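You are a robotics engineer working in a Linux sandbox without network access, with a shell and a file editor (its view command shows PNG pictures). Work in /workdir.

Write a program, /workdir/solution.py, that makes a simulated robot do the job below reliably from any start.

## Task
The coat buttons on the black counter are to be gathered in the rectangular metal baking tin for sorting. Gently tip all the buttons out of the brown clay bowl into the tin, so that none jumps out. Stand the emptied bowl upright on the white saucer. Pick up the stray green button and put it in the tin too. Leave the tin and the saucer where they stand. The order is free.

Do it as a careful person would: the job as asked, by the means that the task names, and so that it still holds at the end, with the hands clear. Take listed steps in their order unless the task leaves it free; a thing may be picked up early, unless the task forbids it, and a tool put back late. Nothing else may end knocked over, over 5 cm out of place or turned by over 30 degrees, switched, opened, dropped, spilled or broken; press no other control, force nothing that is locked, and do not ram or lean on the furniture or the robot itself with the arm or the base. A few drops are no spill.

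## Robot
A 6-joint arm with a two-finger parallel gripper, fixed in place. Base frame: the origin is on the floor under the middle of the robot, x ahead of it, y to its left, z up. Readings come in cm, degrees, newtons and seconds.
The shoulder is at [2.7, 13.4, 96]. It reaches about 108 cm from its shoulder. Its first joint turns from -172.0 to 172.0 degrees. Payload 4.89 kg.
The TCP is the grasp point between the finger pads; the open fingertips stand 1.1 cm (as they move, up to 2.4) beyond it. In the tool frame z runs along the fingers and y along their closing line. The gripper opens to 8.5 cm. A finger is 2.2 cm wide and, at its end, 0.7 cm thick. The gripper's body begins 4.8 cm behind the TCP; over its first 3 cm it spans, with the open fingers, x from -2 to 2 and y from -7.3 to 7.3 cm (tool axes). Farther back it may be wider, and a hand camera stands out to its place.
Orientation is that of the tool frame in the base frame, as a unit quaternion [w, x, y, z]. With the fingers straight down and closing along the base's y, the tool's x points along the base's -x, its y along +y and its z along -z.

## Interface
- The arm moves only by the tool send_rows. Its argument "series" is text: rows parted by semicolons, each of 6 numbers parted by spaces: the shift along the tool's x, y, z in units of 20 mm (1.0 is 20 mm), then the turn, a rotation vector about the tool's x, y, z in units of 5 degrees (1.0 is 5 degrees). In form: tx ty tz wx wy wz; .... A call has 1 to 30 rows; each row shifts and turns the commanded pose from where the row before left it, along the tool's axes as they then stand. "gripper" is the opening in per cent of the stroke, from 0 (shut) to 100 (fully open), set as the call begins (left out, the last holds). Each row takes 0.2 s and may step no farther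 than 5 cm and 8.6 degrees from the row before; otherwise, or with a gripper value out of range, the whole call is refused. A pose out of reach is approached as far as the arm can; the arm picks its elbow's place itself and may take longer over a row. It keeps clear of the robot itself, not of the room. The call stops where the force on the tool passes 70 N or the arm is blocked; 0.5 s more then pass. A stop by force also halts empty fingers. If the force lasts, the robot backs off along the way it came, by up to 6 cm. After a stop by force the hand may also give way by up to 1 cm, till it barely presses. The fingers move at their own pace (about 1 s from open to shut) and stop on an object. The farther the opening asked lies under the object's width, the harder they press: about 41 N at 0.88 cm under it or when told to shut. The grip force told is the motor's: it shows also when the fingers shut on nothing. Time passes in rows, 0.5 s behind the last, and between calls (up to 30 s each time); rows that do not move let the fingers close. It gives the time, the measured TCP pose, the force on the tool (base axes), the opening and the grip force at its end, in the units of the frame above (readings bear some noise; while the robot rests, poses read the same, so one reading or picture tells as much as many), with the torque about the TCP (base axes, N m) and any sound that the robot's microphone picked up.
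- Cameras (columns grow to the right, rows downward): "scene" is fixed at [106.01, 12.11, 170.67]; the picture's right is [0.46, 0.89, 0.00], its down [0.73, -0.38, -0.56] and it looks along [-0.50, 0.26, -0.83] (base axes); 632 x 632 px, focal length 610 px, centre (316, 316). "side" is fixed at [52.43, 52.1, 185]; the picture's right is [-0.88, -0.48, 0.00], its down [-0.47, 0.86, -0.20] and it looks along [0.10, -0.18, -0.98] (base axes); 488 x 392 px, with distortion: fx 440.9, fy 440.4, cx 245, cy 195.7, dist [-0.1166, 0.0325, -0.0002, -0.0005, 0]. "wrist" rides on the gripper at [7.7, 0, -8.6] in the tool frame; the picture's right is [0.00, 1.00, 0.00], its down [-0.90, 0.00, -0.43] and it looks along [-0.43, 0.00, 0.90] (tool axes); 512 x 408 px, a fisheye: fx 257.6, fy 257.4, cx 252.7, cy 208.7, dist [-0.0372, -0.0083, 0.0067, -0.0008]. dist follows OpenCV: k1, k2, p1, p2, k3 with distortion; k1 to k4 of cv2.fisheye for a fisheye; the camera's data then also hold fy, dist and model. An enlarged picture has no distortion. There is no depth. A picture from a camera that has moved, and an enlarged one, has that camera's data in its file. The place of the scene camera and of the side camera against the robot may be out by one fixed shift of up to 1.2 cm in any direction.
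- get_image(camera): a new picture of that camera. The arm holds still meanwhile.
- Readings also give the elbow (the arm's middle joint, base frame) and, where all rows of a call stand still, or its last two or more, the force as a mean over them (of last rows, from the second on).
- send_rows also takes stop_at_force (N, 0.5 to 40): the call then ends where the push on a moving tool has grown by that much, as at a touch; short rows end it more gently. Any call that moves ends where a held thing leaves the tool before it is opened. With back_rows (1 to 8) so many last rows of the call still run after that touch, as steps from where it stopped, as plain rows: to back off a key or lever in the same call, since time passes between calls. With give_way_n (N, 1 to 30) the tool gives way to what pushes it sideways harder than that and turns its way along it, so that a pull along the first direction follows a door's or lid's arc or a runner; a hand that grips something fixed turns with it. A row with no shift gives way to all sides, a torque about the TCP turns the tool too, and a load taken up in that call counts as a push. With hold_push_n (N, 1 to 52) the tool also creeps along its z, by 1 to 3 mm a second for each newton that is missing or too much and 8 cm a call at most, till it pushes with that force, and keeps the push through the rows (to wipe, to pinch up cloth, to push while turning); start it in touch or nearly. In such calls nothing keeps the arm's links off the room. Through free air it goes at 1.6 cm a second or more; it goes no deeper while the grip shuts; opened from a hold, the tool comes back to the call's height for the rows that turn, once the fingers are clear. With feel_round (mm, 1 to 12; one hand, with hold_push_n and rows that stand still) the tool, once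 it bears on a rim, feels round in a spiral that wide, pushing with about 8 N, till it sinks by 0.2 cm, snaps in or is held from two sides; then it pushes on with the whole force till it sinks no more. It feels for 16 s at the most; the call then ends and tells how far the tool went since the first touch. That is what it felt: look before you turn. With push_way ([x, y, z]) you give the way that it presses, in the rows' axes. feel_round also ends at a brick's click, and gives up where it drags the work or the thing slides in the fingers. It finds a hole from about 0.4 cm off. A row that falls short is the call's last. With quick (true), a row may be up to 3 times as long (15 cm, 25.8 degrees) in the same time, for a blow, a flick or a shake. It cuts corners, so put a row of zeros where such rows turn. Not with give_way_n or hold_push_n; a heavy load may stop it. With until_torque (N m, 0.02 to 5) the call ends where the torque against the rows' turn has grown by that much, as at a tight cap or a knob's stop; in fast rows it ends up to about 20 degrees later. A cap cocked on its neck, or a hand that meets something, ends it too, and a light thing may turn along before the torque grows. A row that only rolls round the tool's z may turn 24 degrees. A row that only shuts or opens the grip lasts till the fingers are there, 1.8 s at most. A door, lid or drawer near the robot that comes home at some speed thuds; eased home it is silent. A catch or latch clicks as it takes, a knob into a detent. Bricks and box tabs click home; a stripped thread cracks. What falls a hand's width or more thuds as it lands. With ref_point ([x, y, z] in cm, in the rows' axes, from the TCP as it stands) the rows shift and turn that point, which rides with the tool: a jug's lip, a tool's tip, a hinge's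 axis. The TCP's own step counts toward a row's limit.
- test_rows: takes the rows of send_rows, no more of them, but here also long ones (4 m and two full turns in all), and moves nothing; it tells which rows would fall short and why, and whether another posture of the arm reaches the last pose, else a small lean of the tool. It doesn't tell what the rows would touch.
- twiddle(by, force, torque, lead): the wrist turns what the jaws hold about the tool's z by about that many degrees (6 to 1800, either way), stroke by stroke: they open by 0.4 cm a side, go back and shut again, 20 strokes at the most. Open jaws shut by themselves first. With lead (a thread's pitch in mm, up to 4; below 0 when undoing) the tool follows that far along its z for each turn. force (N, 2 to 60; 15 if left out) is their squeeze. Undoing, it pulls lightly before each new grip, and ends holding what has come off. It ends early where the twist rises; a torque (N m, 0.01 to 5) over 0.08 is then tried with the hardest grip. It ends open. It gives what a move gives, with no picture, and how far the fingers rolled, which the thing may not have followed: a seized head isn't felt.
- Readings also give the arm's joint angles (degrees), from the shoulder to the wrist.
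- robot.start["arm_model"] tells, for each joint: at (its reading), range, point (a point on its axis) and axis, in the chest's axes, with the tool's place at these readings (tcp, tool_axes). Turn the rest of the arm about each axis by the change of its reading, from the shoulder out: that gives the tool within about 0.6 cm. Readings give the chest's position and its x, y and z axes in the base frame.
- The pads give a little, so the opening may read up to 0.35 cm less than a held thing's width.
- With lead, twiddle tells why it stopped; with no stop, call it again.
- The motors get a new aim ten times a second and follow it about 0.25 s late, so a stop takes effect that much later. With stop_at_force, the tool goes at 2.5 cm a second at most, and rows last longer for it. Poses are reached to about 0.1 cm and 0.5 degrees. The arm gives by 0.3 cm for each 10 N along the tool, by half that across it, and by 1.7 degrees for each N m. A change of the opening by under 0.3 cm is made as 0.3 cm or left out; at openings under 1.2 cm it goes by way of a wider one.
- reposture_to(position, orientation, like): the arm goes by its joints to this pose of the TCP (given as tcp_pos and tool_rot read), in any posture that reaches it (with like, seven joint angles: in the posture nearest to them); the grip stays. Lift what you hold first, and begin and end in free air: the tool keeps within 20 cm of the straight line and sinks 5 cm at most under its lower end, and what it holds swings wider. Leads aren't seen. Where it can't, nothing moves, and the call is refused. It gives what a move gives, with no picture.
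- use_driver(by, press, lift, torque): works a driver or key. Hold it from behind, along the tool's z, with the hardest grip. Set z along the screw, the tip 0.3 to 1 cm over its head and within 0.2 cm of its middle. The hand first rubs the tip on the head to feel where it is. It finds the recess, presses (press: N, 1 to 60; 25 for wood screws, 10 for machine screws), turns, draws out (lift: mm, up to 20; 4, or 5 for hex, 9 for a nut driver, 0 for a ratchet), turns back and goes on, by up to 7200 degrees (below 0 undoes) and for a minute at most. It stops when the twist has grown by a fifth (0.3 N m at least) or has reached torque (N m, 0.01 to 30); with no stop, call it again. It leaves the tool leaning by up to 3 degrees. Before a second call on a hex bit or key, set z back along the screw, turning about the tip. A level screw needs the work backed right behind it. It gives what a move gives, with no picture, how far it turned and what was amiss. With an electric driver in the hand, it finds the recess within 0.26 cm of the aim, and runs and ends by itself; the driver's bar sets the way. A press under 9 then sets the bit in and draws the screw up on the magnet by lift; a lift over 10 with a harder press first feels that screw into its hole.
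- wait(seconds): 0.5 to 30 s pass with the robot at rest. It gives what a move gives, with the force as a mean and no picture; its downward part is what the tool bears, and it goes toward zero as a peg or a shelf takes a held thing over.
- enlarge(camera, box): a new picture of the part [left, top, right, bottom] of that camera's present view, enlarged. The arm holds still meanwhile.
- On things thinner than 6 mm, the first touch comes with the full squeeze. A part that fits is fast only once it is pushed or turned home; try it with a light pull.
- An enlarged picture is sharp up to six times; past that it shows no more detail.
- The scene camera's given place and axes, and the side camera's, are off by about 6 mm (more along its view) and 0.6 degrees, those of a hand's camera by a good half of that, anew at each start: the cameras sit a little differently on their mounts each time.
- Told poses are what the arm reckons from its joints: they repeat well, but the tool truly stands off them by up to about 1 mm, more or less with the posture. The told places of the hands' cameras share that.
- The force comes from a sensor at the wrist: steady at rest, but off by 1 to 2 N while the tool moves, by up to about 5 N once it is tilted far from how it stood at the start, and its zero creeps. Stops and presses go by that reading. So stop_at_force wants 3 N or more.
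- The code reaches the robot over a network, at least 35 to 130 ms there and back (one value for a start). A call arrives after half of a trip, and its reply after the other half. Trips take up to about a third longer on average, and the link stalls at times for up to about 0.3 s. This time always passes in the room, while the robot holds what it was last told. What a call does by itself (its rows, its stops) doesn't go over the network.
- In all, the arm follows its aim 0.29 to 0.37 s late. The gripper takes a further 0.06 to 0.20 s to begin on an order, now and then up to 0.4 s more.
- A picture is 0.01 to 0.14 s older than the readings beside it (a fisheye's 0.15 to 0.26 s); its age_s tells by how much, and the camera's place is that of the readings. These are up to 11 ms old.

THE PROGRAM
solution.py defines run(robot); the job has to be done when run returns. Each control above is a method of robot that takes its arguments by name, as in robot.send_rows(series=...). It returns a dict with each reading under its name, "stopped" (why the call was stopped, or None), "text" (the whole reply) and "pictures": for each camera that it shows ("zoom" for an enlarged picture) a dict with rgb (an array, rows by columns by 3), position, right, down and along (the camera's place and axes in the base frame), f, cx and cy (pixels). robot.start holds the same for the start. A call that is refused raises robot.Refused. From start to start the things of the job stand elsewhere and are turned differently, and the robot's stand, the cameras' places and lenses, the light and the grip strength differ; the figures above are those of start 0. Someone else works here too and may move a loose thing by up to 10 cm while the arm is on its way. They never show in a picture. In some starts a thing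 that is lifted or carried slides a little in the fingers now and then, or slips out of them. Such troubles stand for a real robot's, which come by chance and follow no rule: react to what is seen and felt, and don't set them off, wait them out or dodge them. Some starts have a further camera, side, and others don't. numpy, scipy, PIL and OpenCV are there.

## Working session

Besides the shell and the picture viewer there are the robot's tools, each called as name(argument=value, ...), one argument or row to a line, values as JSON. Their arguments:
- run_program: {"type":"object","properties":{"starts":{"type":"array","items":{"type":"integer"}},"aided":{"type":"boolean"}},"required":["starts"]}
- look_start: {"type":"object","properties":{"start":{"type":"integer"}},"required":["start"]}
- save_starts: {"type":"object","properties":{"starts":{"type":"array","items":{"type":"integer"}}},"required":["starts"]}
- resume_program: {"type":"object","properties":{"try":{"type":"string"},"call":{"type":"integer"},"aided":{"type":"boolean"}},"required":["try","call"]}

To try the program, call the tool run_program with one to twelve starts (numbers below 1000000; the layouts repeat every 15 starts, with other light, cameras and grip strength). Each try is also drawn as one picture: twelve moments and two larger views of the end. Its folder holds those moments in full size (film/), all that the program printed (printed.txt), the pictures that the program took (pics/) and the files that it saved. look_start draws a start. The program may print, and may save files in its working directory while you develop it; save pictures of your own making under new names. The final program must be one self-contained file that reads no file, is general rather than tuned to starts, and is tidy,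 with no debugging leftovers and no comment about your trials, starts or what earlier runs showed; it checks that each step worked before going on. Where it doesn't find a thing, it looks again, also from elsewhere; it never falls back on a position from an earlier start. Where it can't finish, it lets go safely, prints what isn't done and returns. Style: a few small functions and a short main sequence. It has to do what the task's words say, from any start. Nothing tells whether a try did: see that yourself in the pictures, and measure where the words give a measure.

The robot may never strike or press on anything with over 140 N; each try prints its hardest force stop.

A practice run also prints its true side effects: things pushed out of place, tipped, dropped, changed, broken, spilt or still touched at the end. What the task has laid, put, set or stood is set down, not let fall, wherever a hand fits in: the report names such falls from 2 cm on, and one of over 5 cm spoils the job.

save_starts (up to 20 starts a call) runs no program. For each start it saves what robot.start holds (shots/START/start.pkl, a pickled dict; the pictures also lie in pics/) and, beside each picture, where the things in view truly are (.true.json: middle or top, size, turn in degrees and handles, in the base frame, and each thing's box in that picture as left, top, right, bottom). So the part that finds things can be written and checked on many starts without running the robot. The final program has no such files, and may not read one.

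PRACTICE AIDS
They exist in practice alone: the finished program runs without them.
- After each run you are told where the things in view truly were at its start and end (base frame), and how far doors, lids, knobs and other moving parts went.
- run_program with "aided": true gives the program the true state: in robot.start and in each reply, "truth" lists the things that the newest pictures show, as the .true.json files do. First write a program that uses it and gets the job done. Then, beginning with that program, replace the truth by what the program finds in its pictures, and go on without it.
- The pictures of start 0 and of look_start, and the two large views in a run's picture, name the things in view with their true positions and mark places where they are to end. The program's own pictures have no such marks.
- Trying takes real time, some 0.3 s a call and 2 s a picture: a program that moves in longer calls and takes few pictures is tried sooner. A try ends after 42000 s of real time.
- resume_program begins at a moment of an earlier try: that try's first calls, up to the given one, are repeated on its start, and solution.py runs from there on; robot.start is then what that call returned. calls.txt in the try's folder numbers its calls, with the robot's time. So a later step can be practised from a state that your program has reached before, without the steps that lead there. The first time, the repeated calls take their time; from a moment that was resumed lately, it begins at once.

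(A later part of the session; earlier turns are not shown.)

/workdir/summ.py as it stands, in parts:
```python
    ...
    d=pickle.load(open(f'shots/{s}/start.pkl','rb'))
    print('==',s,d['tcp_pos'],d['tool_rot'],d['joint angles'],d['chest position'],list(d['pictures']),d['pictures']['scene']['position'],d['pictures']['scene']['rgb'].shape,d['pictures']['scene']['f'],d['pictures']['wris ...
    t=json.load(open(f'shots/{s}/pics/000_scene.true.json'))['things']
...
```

View /tmp/ma.png

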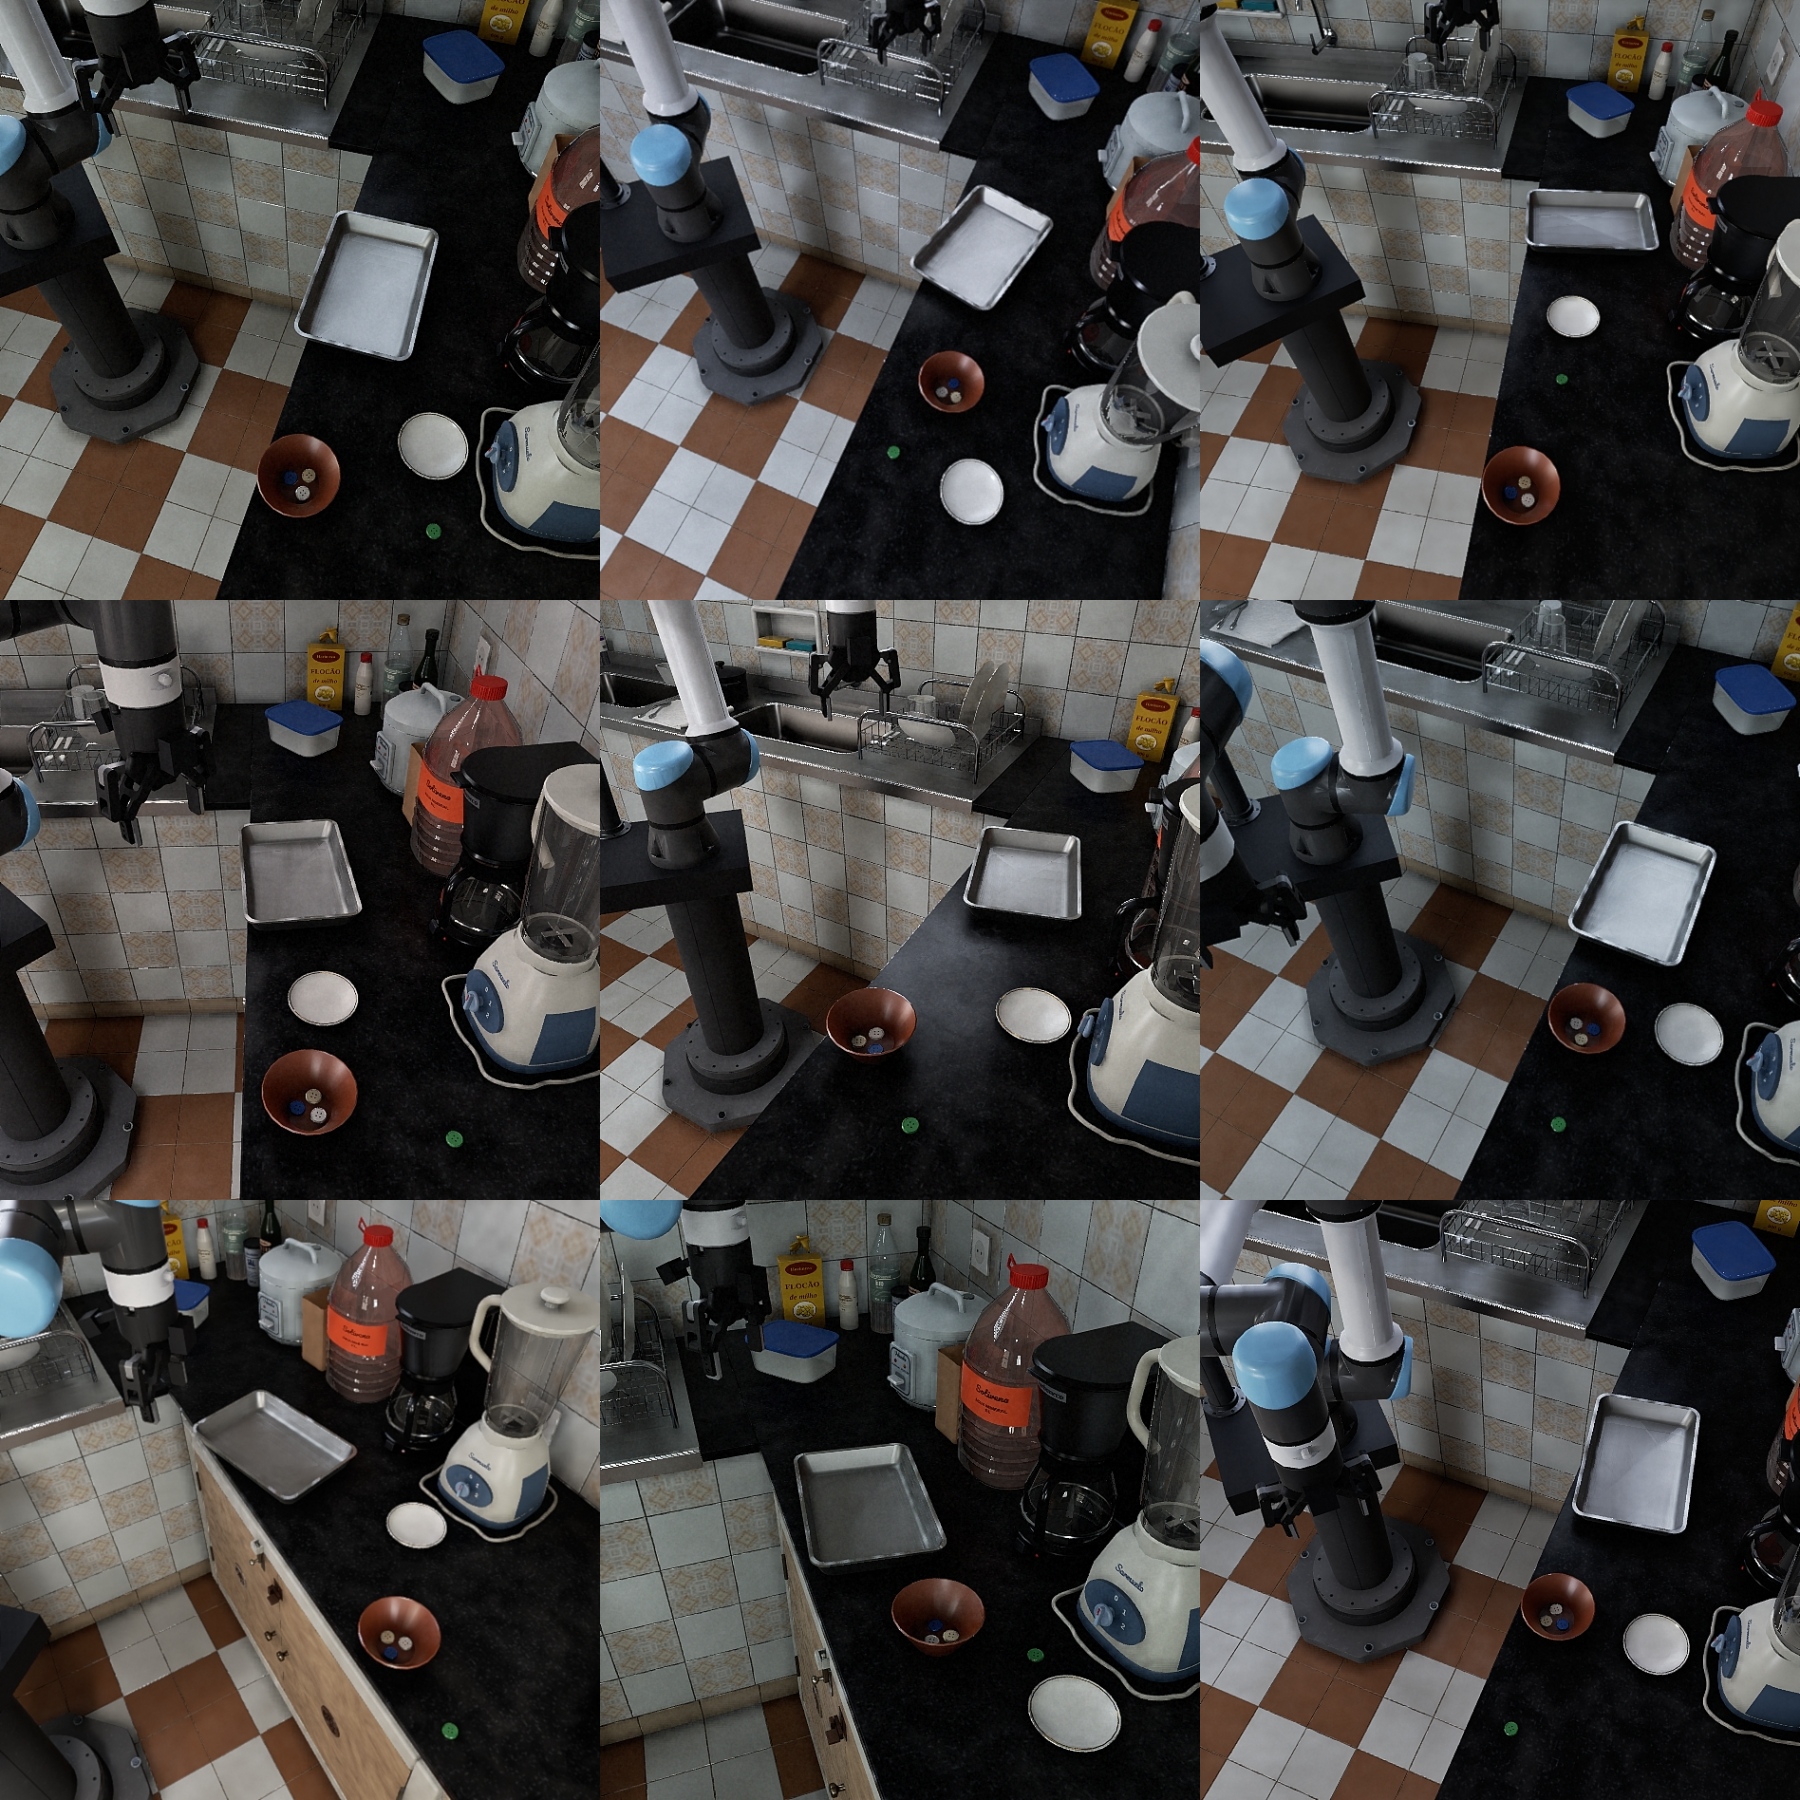

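View /tmp/mb.png

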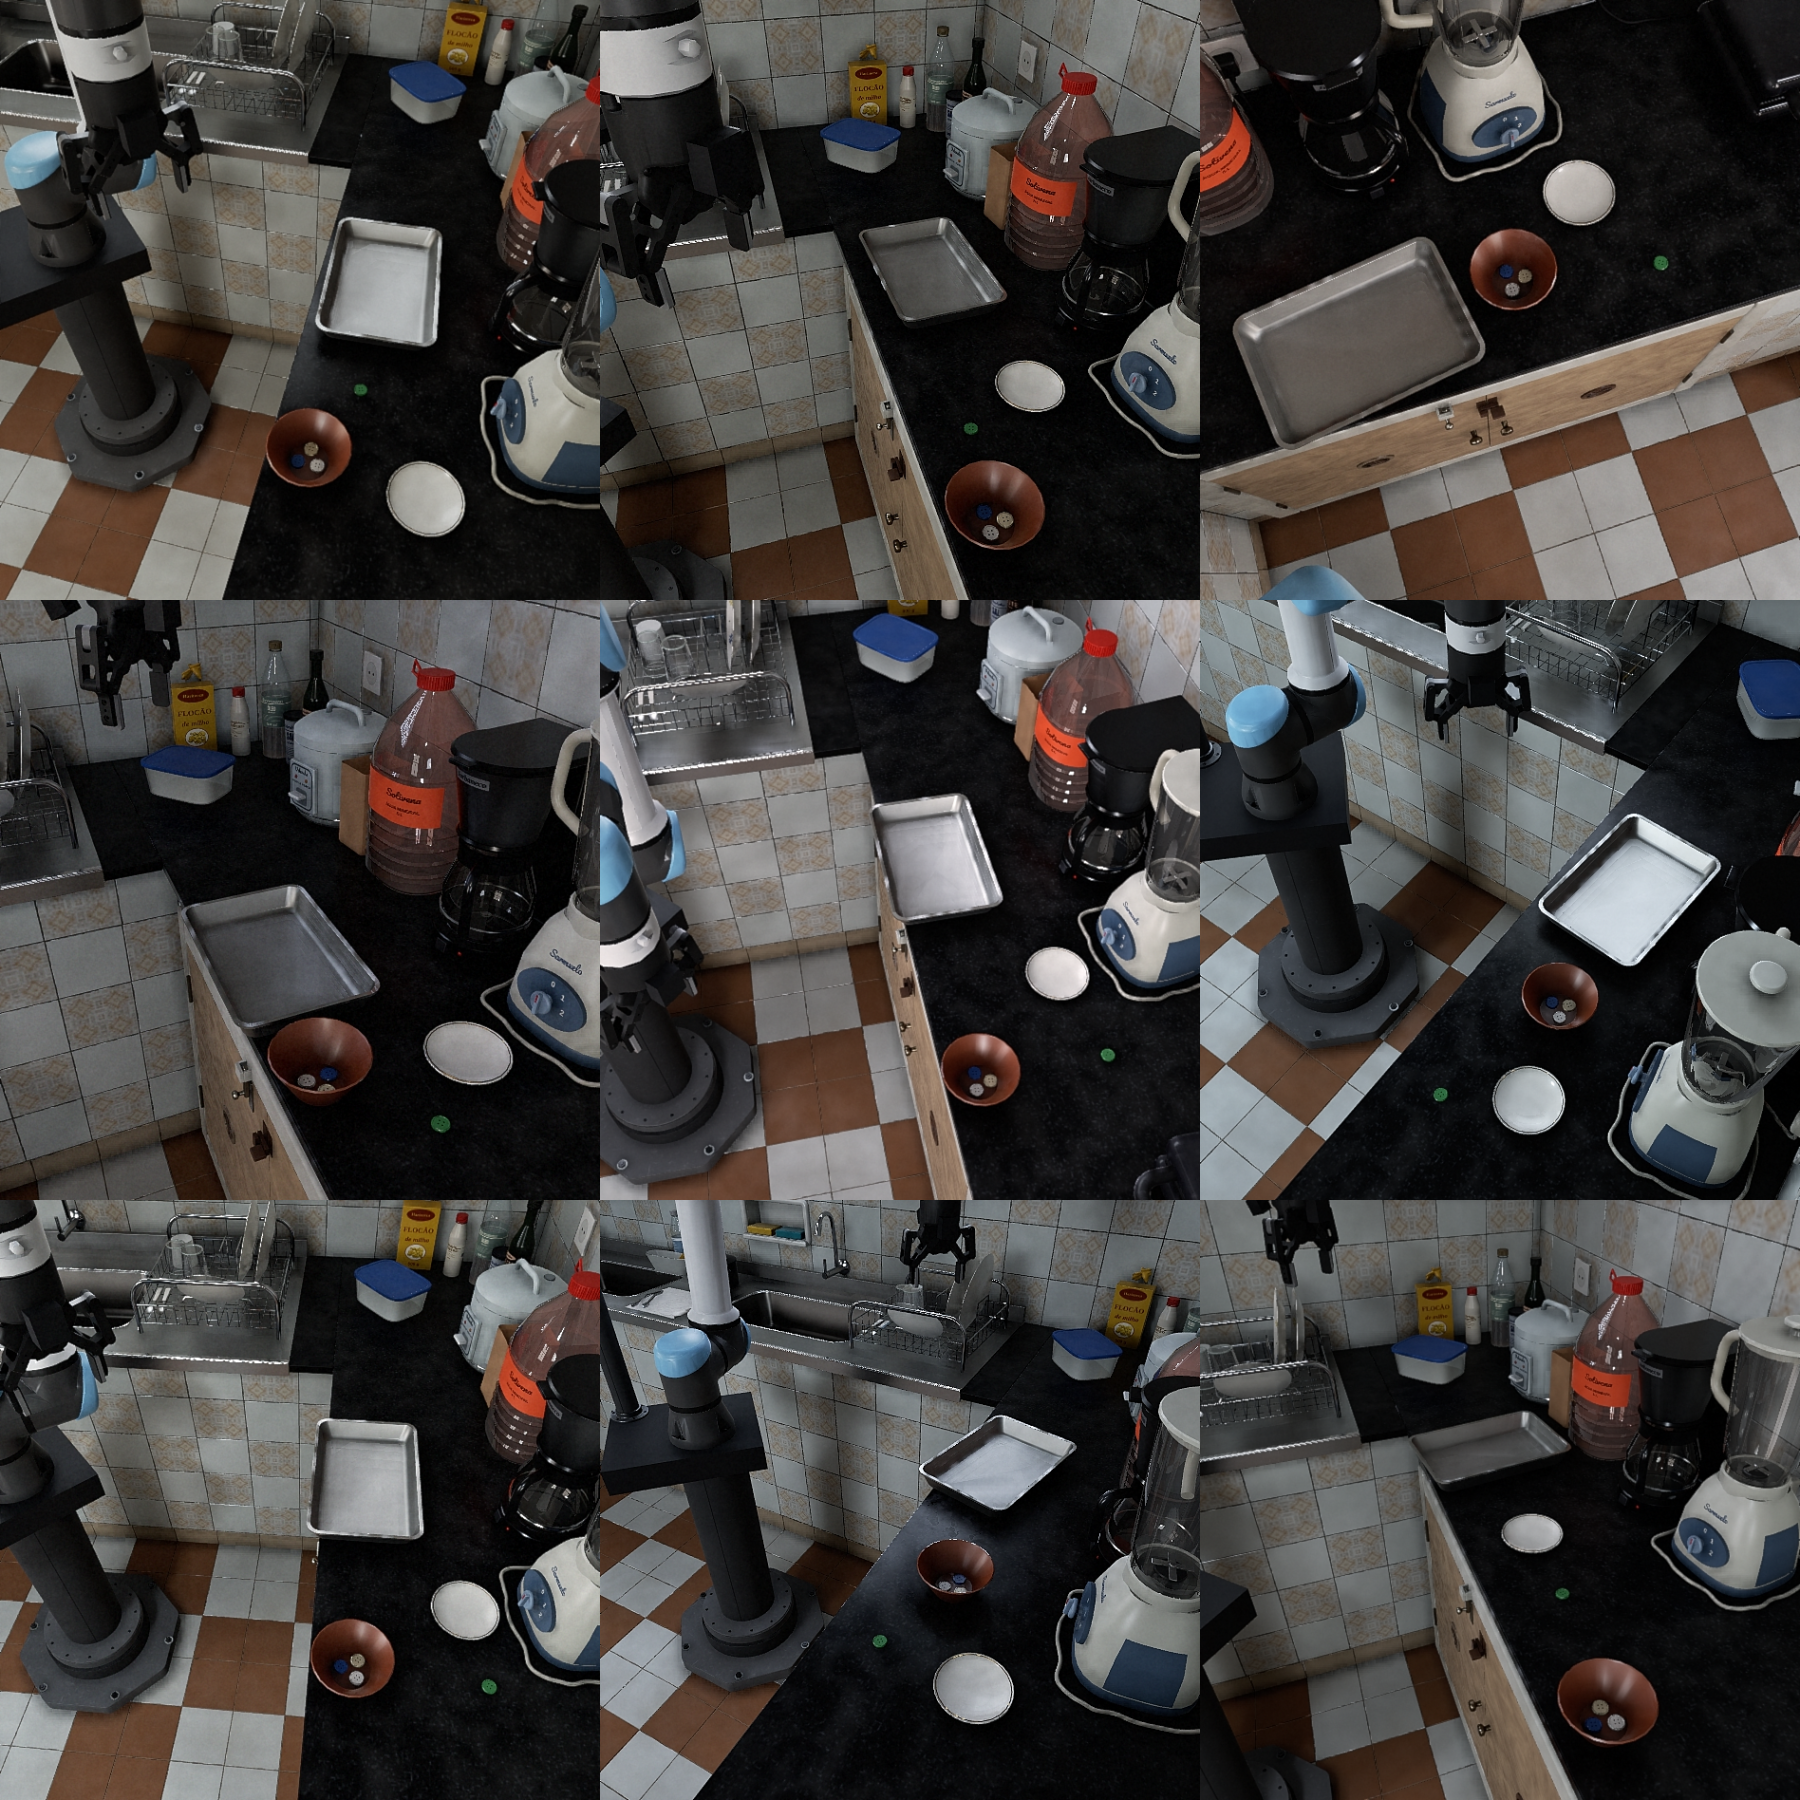

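```bash
cd /workdir; cat > geo.py <<'E'
import numpy as np, cv2, pickle, json
def project(cam,P):
    P=np.asarray(P,float); d=P-np.asarray(cam['position'])
    x=d@np.asarray(cam['right']);y=d@np.asarray(cam['down']);z=d@np.asarray(cam['along'])
    fy=cam.get('fy',cam['f']); m=cam.get('model')
    if m=='fisheye':
        r=np.hypot(x,y)+1e-9; t=np.arctan2(r,z); k=cam['dist']
        s=t*(1+k[0]*t**2+k[1]*t**4+k[2]*t**6+k[3]*t**8)/r
        a,b=x*s,y*s
    else:
        a,b=x/z,y/z
        if m=='radial':
            k=cam['dist'];r2=a*a+b*b;s=1+k[0]*r2+k[1]*r2**2+k[4]*r2**3
            a,b=a*s+2*k[2]*a*b+k[3]*(r2+2*a*a), b*s+k[2]*(r2+2*b*b)+2*k[3]*a*b
    return np.stack([cam['f']*a+cam['cx'],fy*b+cam['cy']],-1)
def topview(cam,z,x0,x1,y0,y1,res):
    xs=np.arange(x0,x1,res);ys=np.arange(y1,y0,-res)
    X,Y=np.meshgrid(xs,ys)
    uv=project(cam,np.stack([X,Y,np.full_like(X,z)],-1)).astype(np.float32)
    return cv2.remap(cam['rgb'],uv[...,0],uv[...,1],cv2.INTER_LINEAR)
def load(s): return pickle.load(open(f'/workdir/shots/{s}/start.pkl','rb'))
E
python3 - <<'E'
import sys; sys.path.insert(0,'/workdir')
from geo import *
ims=[]
for s in range(15):
    d=load(s); c=d['pictures']['side']
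    print(s,c['position'],c['along'],c['f'],c['rgb'].shape)
    im=topview(c,80.5,10,130,-10,110,0.3).copy()
    for g in range(20,130,20):
        cv2.line(im,(int((g-10)/.3),0),(int((g-10)/.3),400),(255,255,0),1)
    for g in range(0,110,20):
        cv2.line(im,(0,int((110-g)/.3)),(400,int((110-g)/.3)),(255,255,0),1)
    cv2.putText(im,str(s),(5,20),0,0.7,(0,255,0),2)
    ims.append(im)
ims.append(ims[0]*0)
m=np.vstack([np.hstack(ims[i:i+4]) for i in (0,4,8,12)])
cv2.imwrite('/tmp/m.png',m[...,::-1])
E
```

```text
0 [ 52.43  52.1  185.  ] [ 0.0976 -0.1781 -0.9792] 440.9 (392, 488, 3)
1 [ 65.21  65.8  227.27] [-0.0899 -0.2232 -0.9706] 465.1 (392, 488, 3)
2 [ 43.09  58.41 190.53] [-0.0105 -0.2552 -0.9668] 374.4 (392, 488, 3)
3 [ 80.36  39.09 188.72] [-0.2808 -0.0717 -0.9571] 329.6 (392, 488, 3)
4 [ 56.28  77.69 185.71] [-0.0809 -0.3996 -0.9131] 402.3 (392, 488, 3)
5 [ 50.7  58.4 190.6] [-0.0266 -0.2589 -0.9655] 465.1 (392, 488, 3)
6 [ 53.33  68.27 188.21] [-0.0546 -0.3696 -0.9276] 414.3 (392, 488, 3)
7 [ 52.99  36.14 190.12] [-0.0109  0.1511 -0.9885] 465.1 (392, 488, 3)
8 [ 72.43  54.   184.52] [-0.1976 -0.235  -0.9517] 402.3 (392, 488, 3)
9 [ 52.74  24.13 188.85] [ 0.0072  0.0711 -0.9974] 396.2 (392, 488, 3)
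10 [ 27.83  39.49 184.94] [ 0.2363 -0.0311 -0.9712] 372.4 (392, 488, 3)
11 [ 21.26 108.11 157.38] [ 0.2864 -0.6858 -0.669 ] 465.1 (392, 488, 3)
12 [ 61.82  73.02 179.18] [-0.1242 -0.4211 -0.8985] 465.1 (392, 488, 3)
13 [ 62.61   8.39 191.41] [-0.0082  0.2468 -0.969 ] 400.2 (392, 488, 3)
14 [ 68.74  51.76 186.46] [-0.1864 -0.1218 -0.9749] 443.7 (392, 488, 3)
```

View /tmp/m.png

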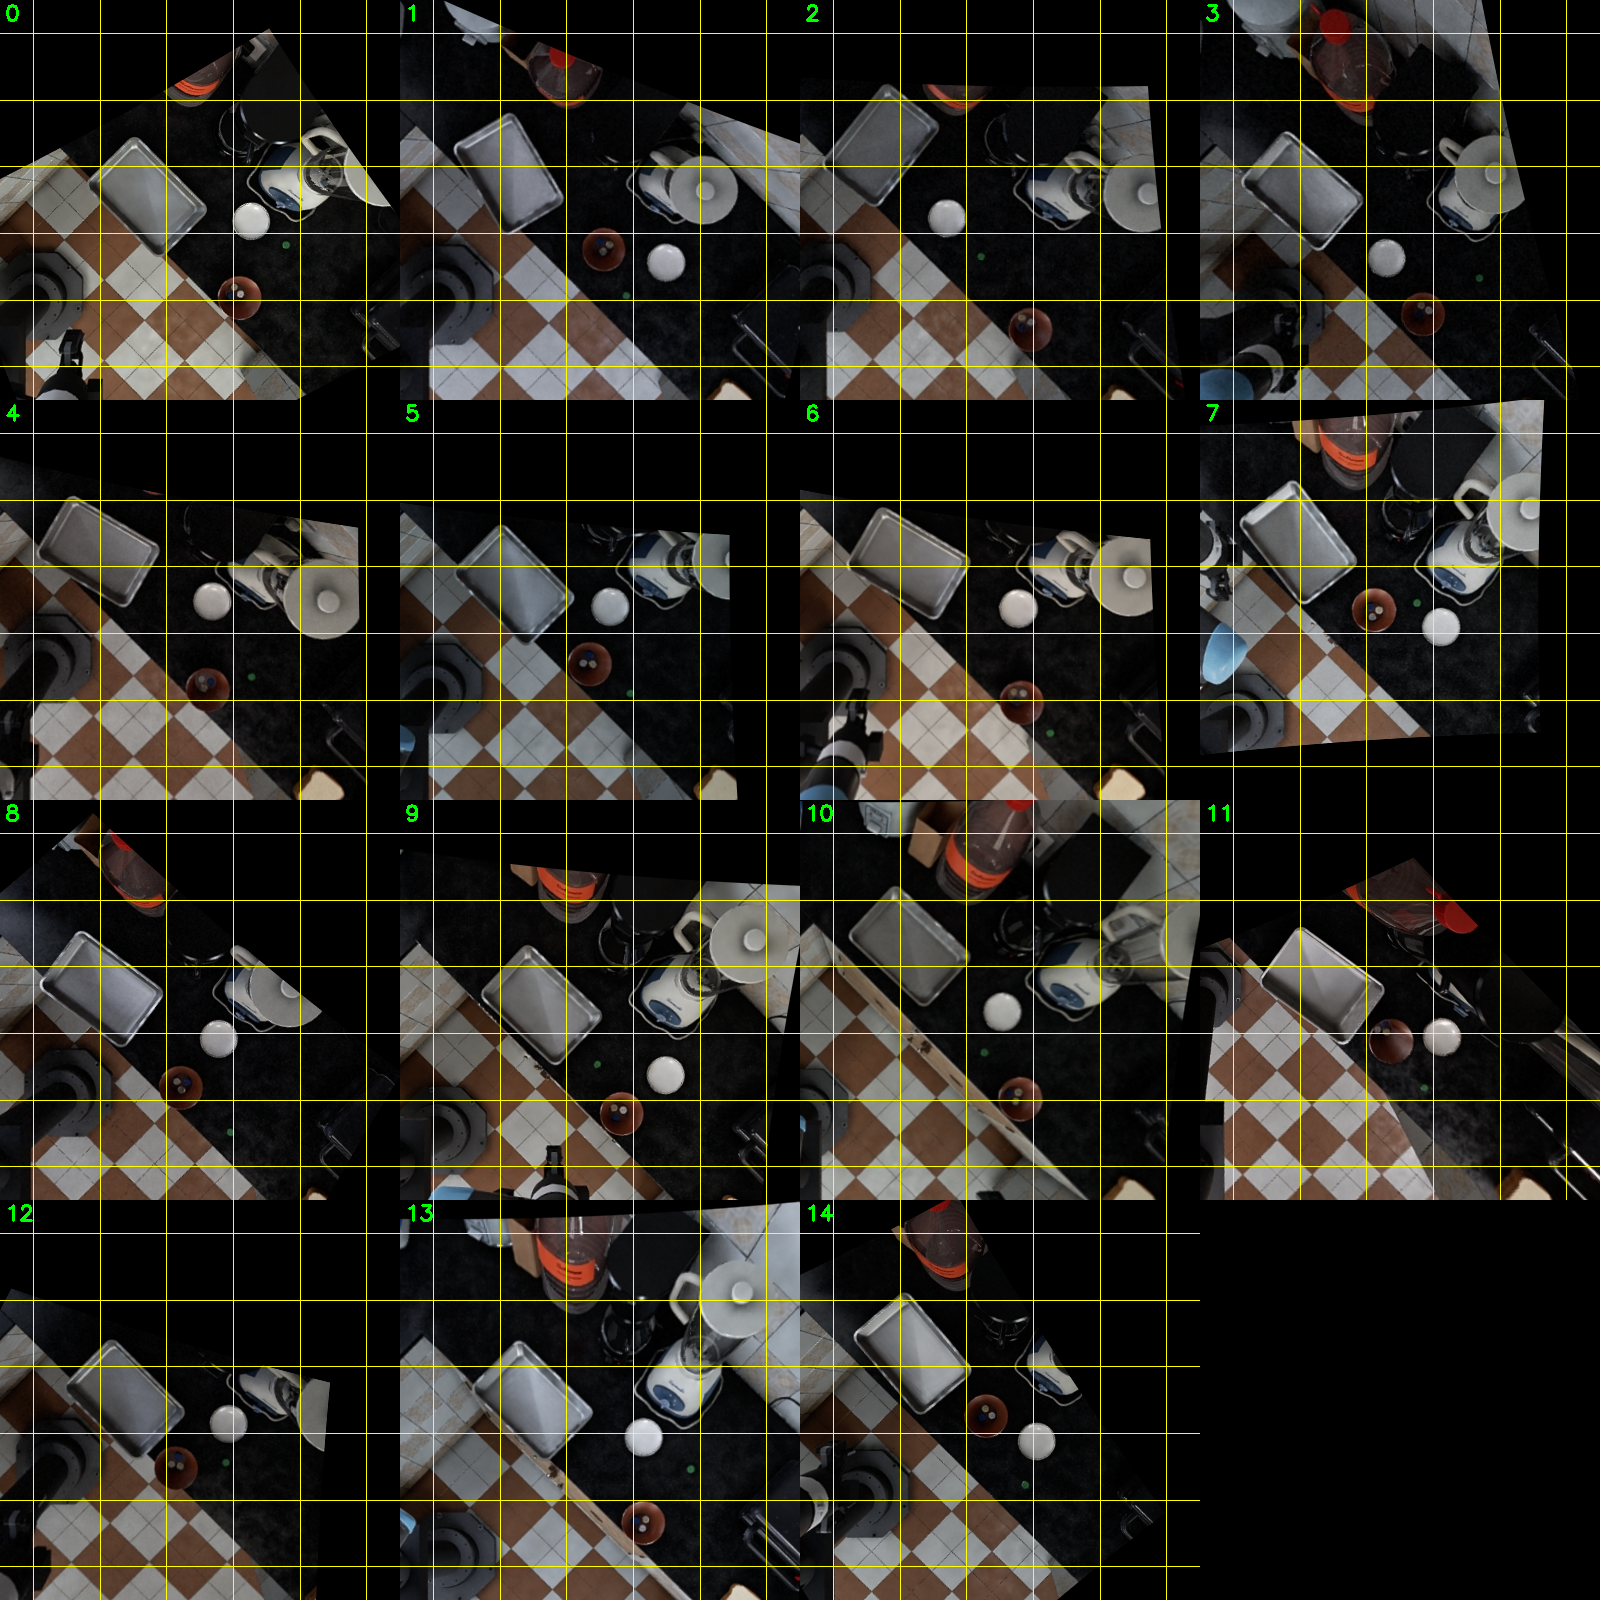

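```bash
cd /workdir; cat > lib0.py <<'E'
import numpy as np, cv2, pickle
from scipy.spatial.transform import Rotation as Rot
def rot_of(q): return Rot.from_quat([q[1],q[2],q[3],q[0]]).as_matrix()
def rv(v): return Rot.from_rotvec(np.radians(v)).as_matrix()
def unit(v): v=np.asarray(v,float); return v/np.linalg.norm(v)
def frame(z,x):
    z=unit(z); x=unit(np.asarray(x,float)-np.dot(x,z)*z); return np.column_stack([x,np.cross(z,x),z])
def az(a): return np.array([np.cos(np.radians(a)),np.sin(np.radians(a)),0])
UP=np.array([0,0,1.])
class Arm:
    def __init__(s,robot): s.r=robot; s.take(robot.start)
    def take(s,rep):
        s.last=rep; s.p=np.array(rep['tcp_pos']); s.R=rot_of(rep['tool_rot']); return rep
    def move(s,poses,step=3.,turn=6.,hold=0,**kw):
        rows=[];p,R=s.p,s.R
        for q,S in poses:
            q=np.asarray(q,float)
            w=Rot.from_matrix(R.T@S).as_rotvec(degrees=True)
            n=max(1,int(np.ceil(max(np.linalg.norm(q-p)/step,np.linalg.norm(w)/turn))))
            for i in range(n):
                Ri=R@rv(w*i/n); rows.append(np.r_[Ri.T@(q-p)/n/2,w/n/5])
            p,R=q,S
        rows+=[np.zeros(6)]*hold
        for i in range(0,len(rows),30):
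            rep=s.take(s.r.send_rows(series=';'.join(' '.join('%.5f'%v for v in r) for r in rows[i:i+30]),**kw))
            if rep['stopped']: break
        print('move',np.round(p,2),'->',s.p,'err deg %.2f'%np.degrees(Rot.from_matrix(R.T@s.R).magnitude()),rep['stopped'],rep['wrist_force'],rep['moment'],rep['gripper_width'],rep['joint angles'],rep['time_s'],list(rep.get('pictures',{})))
        return rep
    def grip(s,pc):
        rep=s.take(s.r.send_rows(series='0 0 0 0 0 0',gripper=pc)); print('grip',pc,rep['gripper_width'],rep['finger_force'],rep['wrist_force'],rep['moment'],s.p,rep['time_s']); return rep
E
cat > /tmp/body.py <<'E'
def run(robot):
    a=Arm(robot)
    T={}
    for t in robot.start['truth']: T.setdefault(t['name'],[]).append(t)
    b=np.array(T['clay bowl'][0]['centre'])
    out=[]
    def shot(box=None):
        r=robot.get_image(camera='wrist'); out.append(r)
        if box: out.append(robot.enlarge(camera='wrist',box=box))
    def look(target,azi,elev,dist):
        v=az(azi)*np.cos(np.radians(elev))-UP*np.sin(np.radians(elev))
        e=elev+25.5+5
        R=frame(az(azi)*np.cos(np.radians(e))-UP*np.sin(np.radians(e)),-az(azi)*np.sin(np.radians(e))-UP*np.cos(np.radians(e)))
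        return np.asarray(target)-v*dist-R@np.array([7.7,0,-8.6]),R
    r=a.move([look(b,20,60,35)]); print(r['text']); print(r.keys())
    shot([170,100,340,270])
    r=a.move([look(b,20,30,28)]); shot([170,100,340,270])
    r=a.move([look(b,20,4,25)]); shot([170,100,340,270])
    r=a.move([look(b,20,60,35)])
    print(robot.test_rows(series='0 0 1 0 0 0; 0 20 0 0 0 0'))
    a.grip(0); shot()
    a.grip(50); shot()
    pickle.dump(out,open('out.pkl','wb'))
E
cat lib0.py /tmp/body.py > solution.py
```

```text
(no output)
```

run_program(
  starts=[0],
  aided=true,
)

```text
start 0: the program ran to its end; ended at 14 s after 15 calls; force stops 0; side effects: none; picture: runs/002_start0/film.png
truly, at the start (base frame, cm): clay bowl middle [80.8, 23.1, 83.2], turned -169.0 degrees; baking tin middle [54.4, 51.6, 82.5], turned -45.0 degrees; coat button middle [82.4, 22.9, 81.1], turned -168.0 degrees; coat button middle [79.5, 22.3, 81.1], turned -168.0 degrees; coat button middle [80.4, 25.0, 81.1], turned -168.0 degrees; saucer middle [85.4, 44.5, 81.2], turned -132.0 degrees; coat button middle [96.1, 37.4, 80.7], turned -74.0 degrees
truly, at the end (base frame, cm): clay bowl middle [80.8, 23.1, 83.2], turned -169.0 degrees; baking tin middle [54.4, 51.6, 82.5], turned -45.0 degrees; coat button middle [82.4, 22.9, 81.1], turned -168.0 degrees; coat button middle [79.5, 22.3, 81.1], turned -168.0 degrees; coat button middle [80.4, 25.0, 81.1], turned -168.0 degrees; saucer middle [85.4, 44.5, 81.2], turned -132.0 degrees; coat button middle [96.1, 37.4, 80.7], turned -74.0 degrees; blender dial middle [92.0, 49.8, 87.2], turned to 0.0 degrees (shut 0.0, open 100.0)
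truly, parts that move: blender dial turns from 0 (shut) to 100 (open) degrees: 0 at the start, 0 to 0 on the way, 0 at the end; corner cupboard latch turns from 0 (shut) to 90 (open) degrees: -0 at the start, -0 to -0 on the way, -0 at the end; corner cupboard door bolt slides from 0 (shut) to 30 (open) mm: 0 at the start, 0 to 0 on the way, 0 at the end
.985, -0.001]
wrist_force: [-0.1, -0.3, -0.2]
moment: [0.03, -0.03, 0.0]
gripper_width: 8.51
finger_force: 0.0
joint angles: [5.5, 25.6, 0.0, 71.9, 97.2, 90.2, -14.4]
elbow: [24.2, 2.53, 134.29]
joints allow a turn about the tool's z of: [190.0, -160.0]
chest position: [-0.02, 0.02, 96.01]
chest axes: [[1.0, -0.0001, 0.0], [0.0001, 1.0, 0.0], [0.0, 0.0, 1.0]]
dict_keys(['stopped', 'text', 'time_s', 'tcp_pos', 'tool_rot', 'wrist_force', 'moment', 'gripper_width', 'finger_force', 'joint angles', 'elbow', "joints allow a turn about the tool's z of", 'chest position', 'chest axes', 'truth', 'pictures'])
move [68.29 18.55 93.51] -> [68.29 18.57 93.47] err deg 0.18 None [0.3, -1.7, -1.2] [0.23, -0.04, 0.13] 8.51 [1.2, 18.7, 0.0, 113.8, 160.9, 80.8, -16.4] 5.0 []
move [68.12 18.49 86.42] -> [68.1  18.42 86.48] err deg 0.27 None [-0.6, -3.5, -1.1] [0.33, -0.2, 0.36] 8.51 [-2.4, 37.3, 0.0, 126.2, 216.5, 71.6, -13.3] 6.9 []
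move [ 71.52  19.72 104.84] -> [ 71.5   19.82 104.75] err deg 0.26 None [0.1, -0.8, -1.1] [0.11, 0.03, -0.01] 8.51 [5.7, 25.8, 0.0, 71.9, 97.3, 90.4, -14.4] 9.8 []
{'stopped': None, 'text': 'every row is in reach', 'every row is in reach': '', 'truth': [{'name': 'clay bowl', 'centre': [80.8, 23.1, 83.2], 'size': [12.4, 11.8, 5.4], 'yaw': -169.0, 'tilt': 0, 'foot_top_z': [80.5, 85.9]}, {'name': 'baking tin', 'centre': [54.4, 51.6, 82.5], 'size': [30.0, 20.0, 4.0], 'yaw': -45.0, 'tilt': 0, 'foot_top_z': [80.5, 84.5]}, {'name': 'coat button', 'centre': [82.4, 22.9, 81.1], 'size': [2.2, 2.2, 0.4], 'yaw': -168.0, 'tilt': 0, 'foot_top_z': [80.9, 81.3]}, {'name': 'coat button', 'centre': [79.5, 22.3, 81.1], 'size': [2.2, 2.2, 0.4], 'yaw': -168.0, 'tilt': 0, 'foot_top_z': [80.9, 81.3]}, {'name': 'coat button', 'centre': [80.4, 25.0, 81.1], 'size': [2.2, 2.2, 0.4], 'yaw': -168.0, 'tilt': 0, 'foot_top_z': [80.9, 81.3]}, {'name': 'saucer', 'centre': [85.4, 44.5, 81.2], 'size': [11.0, 10.5, 1.4], 'yaw': -132.0, 'tilt': 0, 'foot_top_z': [80.5, 81.9]}, {'name': 'coat button', 'centre': [96.1, 37.4, 80.7], 'size': [2.2, 2.2, 0.4], 'yaw': -74.0, 'tilt': 0, 'foot_top_z': [80.5, 80.9]}, {'name': 'blender dial', 'centre': [92.0, 49.8, 87.2], 'handles': [[92.0, 49.7, 87.2]], 'moves': 'turns', 'axis': [0.6, 0.79, -0.1], 'pivot': [92.8, 50.8, 87.1], 'now': 0.0, 'shut_open': [0.0, 100.0]}], 'pictures': {}}
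grip 0 0.0 32.3 [0.1, -0.6, -1.3] [0.09, 0.04, -0.02] [ 71.52  19.84 104.78] 11.9
grip 50 4.29 0.1 [0.3, -0.6, -1.3] [0.09, 0.06, -0.02] [ 71.52  19.84 104.78] 13.7
```

```bash
cd /workdir; ls -R runs | head -50; cat runs/002_start0/printed.txt | head -8; cat runs/002_start0/calls.txt | cut -c1-200; cat runs/002_start0/pics/*zoom*.json | head -c 900
python3 - <<'E'
import pickle,cv2,numpy as np
o=pickle.load(open('/workdir/runs/002_start0/out.pkl','rb'))
ims=[]
for r in o:
    for k,p in r['pictures'].items():
        print(k,p['rgb'].shape); im=np.zeros((520,520,3),np.uint8); x=p['rgb']; s=min(1,520/max(x.shape)); x=cv2.resize(x,None,fx=s,fy=s); im[:x.shape[0],:x.shape[1]]=x; ims.append(im)
ims.append(ims[0]*0)
cv2.imwrite('/tmp/m.png',np.vstack([np.hstack(ims[i:i+3]) for i in (0,3,6)])[...,::-1])
E
```

```text
runs:
002_start0

runs/002_start0:
calls.txt
film
film.png
out.pkl
pics
printed.txt
solution.py

runs/002_start0/film:
00_0s.png
01_0s.png
02_5s.png
03_5s.png
04_5s.png
05_5s.png
06_12s.png
07_12s.png
08_12s.png
09_12s.png
10_14s.png
11_14s.png

runs/002_start0/pics:
000_scene.json
000_scene.png
000_side.json
000_side.png
000_wrist.json
000_wrist.png
002_wrist.json
002_wrist.png
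003_zoom.json
003_zoom.png
005_wrist.json
005_wrist.png
007_zoom.json
007_zoom.png
009_wrist.json
009_wrist.png
010_zoom.json
010_zoom.png
015_wrist.json
015_wrist.png
017_wrist.json
017_wrist.png
move [ 71.52  19.72 104.84] -> [ 71.5   19.73 104.93] err deg 0.17 None [-0.1, -0.3, -0.2] [0.03, -0.03, 0.0] 8.51 [5.5, 25.6, 0.0, 71.9, 97.2, 90.2, -14.4] 3.1 []
time_s: 3.1
tcp_pos: [71.5, 19.73, 104.93]
tool_rot: [-0.003, -0.173, 0.985, -0.001]
wrist_force: [-0.1, -0.3, -0.2]
moment: [0.03, -0.03, 0.0]
gripper_width: 8.51
finger_force: 0.0
1 3.1 s send_rows
2 3.2 s get_image
3 3.3 s enlarge
4 5.0 s send_rows
5 5.0 s get_image
6 5.1 s enlarge
7 6.9 s send_rows
8 7.0 s get_image
9 7.1 s enlarge
10 9.8 s send_rows
11 9.8 s test_rows
12 11.9 s send_rows
13 12.0 s get_image
14 13.7 s send_rows
15 13.8 s get_image
{"position": [64.28, 17.16, 113.47], "right": [-0.3413, 0.9399, -0.0011], "down": [0.8506, 0.3095, 0.425], "along": [0.3999, 0.1442, -0.9052], "f": 689.9, "cx": 248.2, "cy": 332.1, "age_s": 0.231}{"position": [57.97, 14.87, 97.11], "right": [-0.3418, 0.9398, 0.0001], "down": [0.5361, 0.1949, 0.8213], "along": [0.7719, 0.2809, -0.5704], "f": 689.9, "cx": 248.2, "cy": 332.1, "age_s": 0.252}{"position": [57.32, 14.52, 84.95], "right": [-0.3461, 0.9382, 0.0], "down": [0.1492, 0.055, 0.9873], "along": [0.9263, 0.3417, -0.159], "f": 689.9, "cx": 248.2, "cy": 332.1, "age_s": 0.251}wrist (408, 512, 3)
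zoom (512, 512, 3)
wrist (408, 512, 3)
zoom (512, 512, 3)
wrist (408, 512, 3)
zoom (512, 512, 3)
wrist (408, 512, 3)
wrist (408, 512, 3)
```

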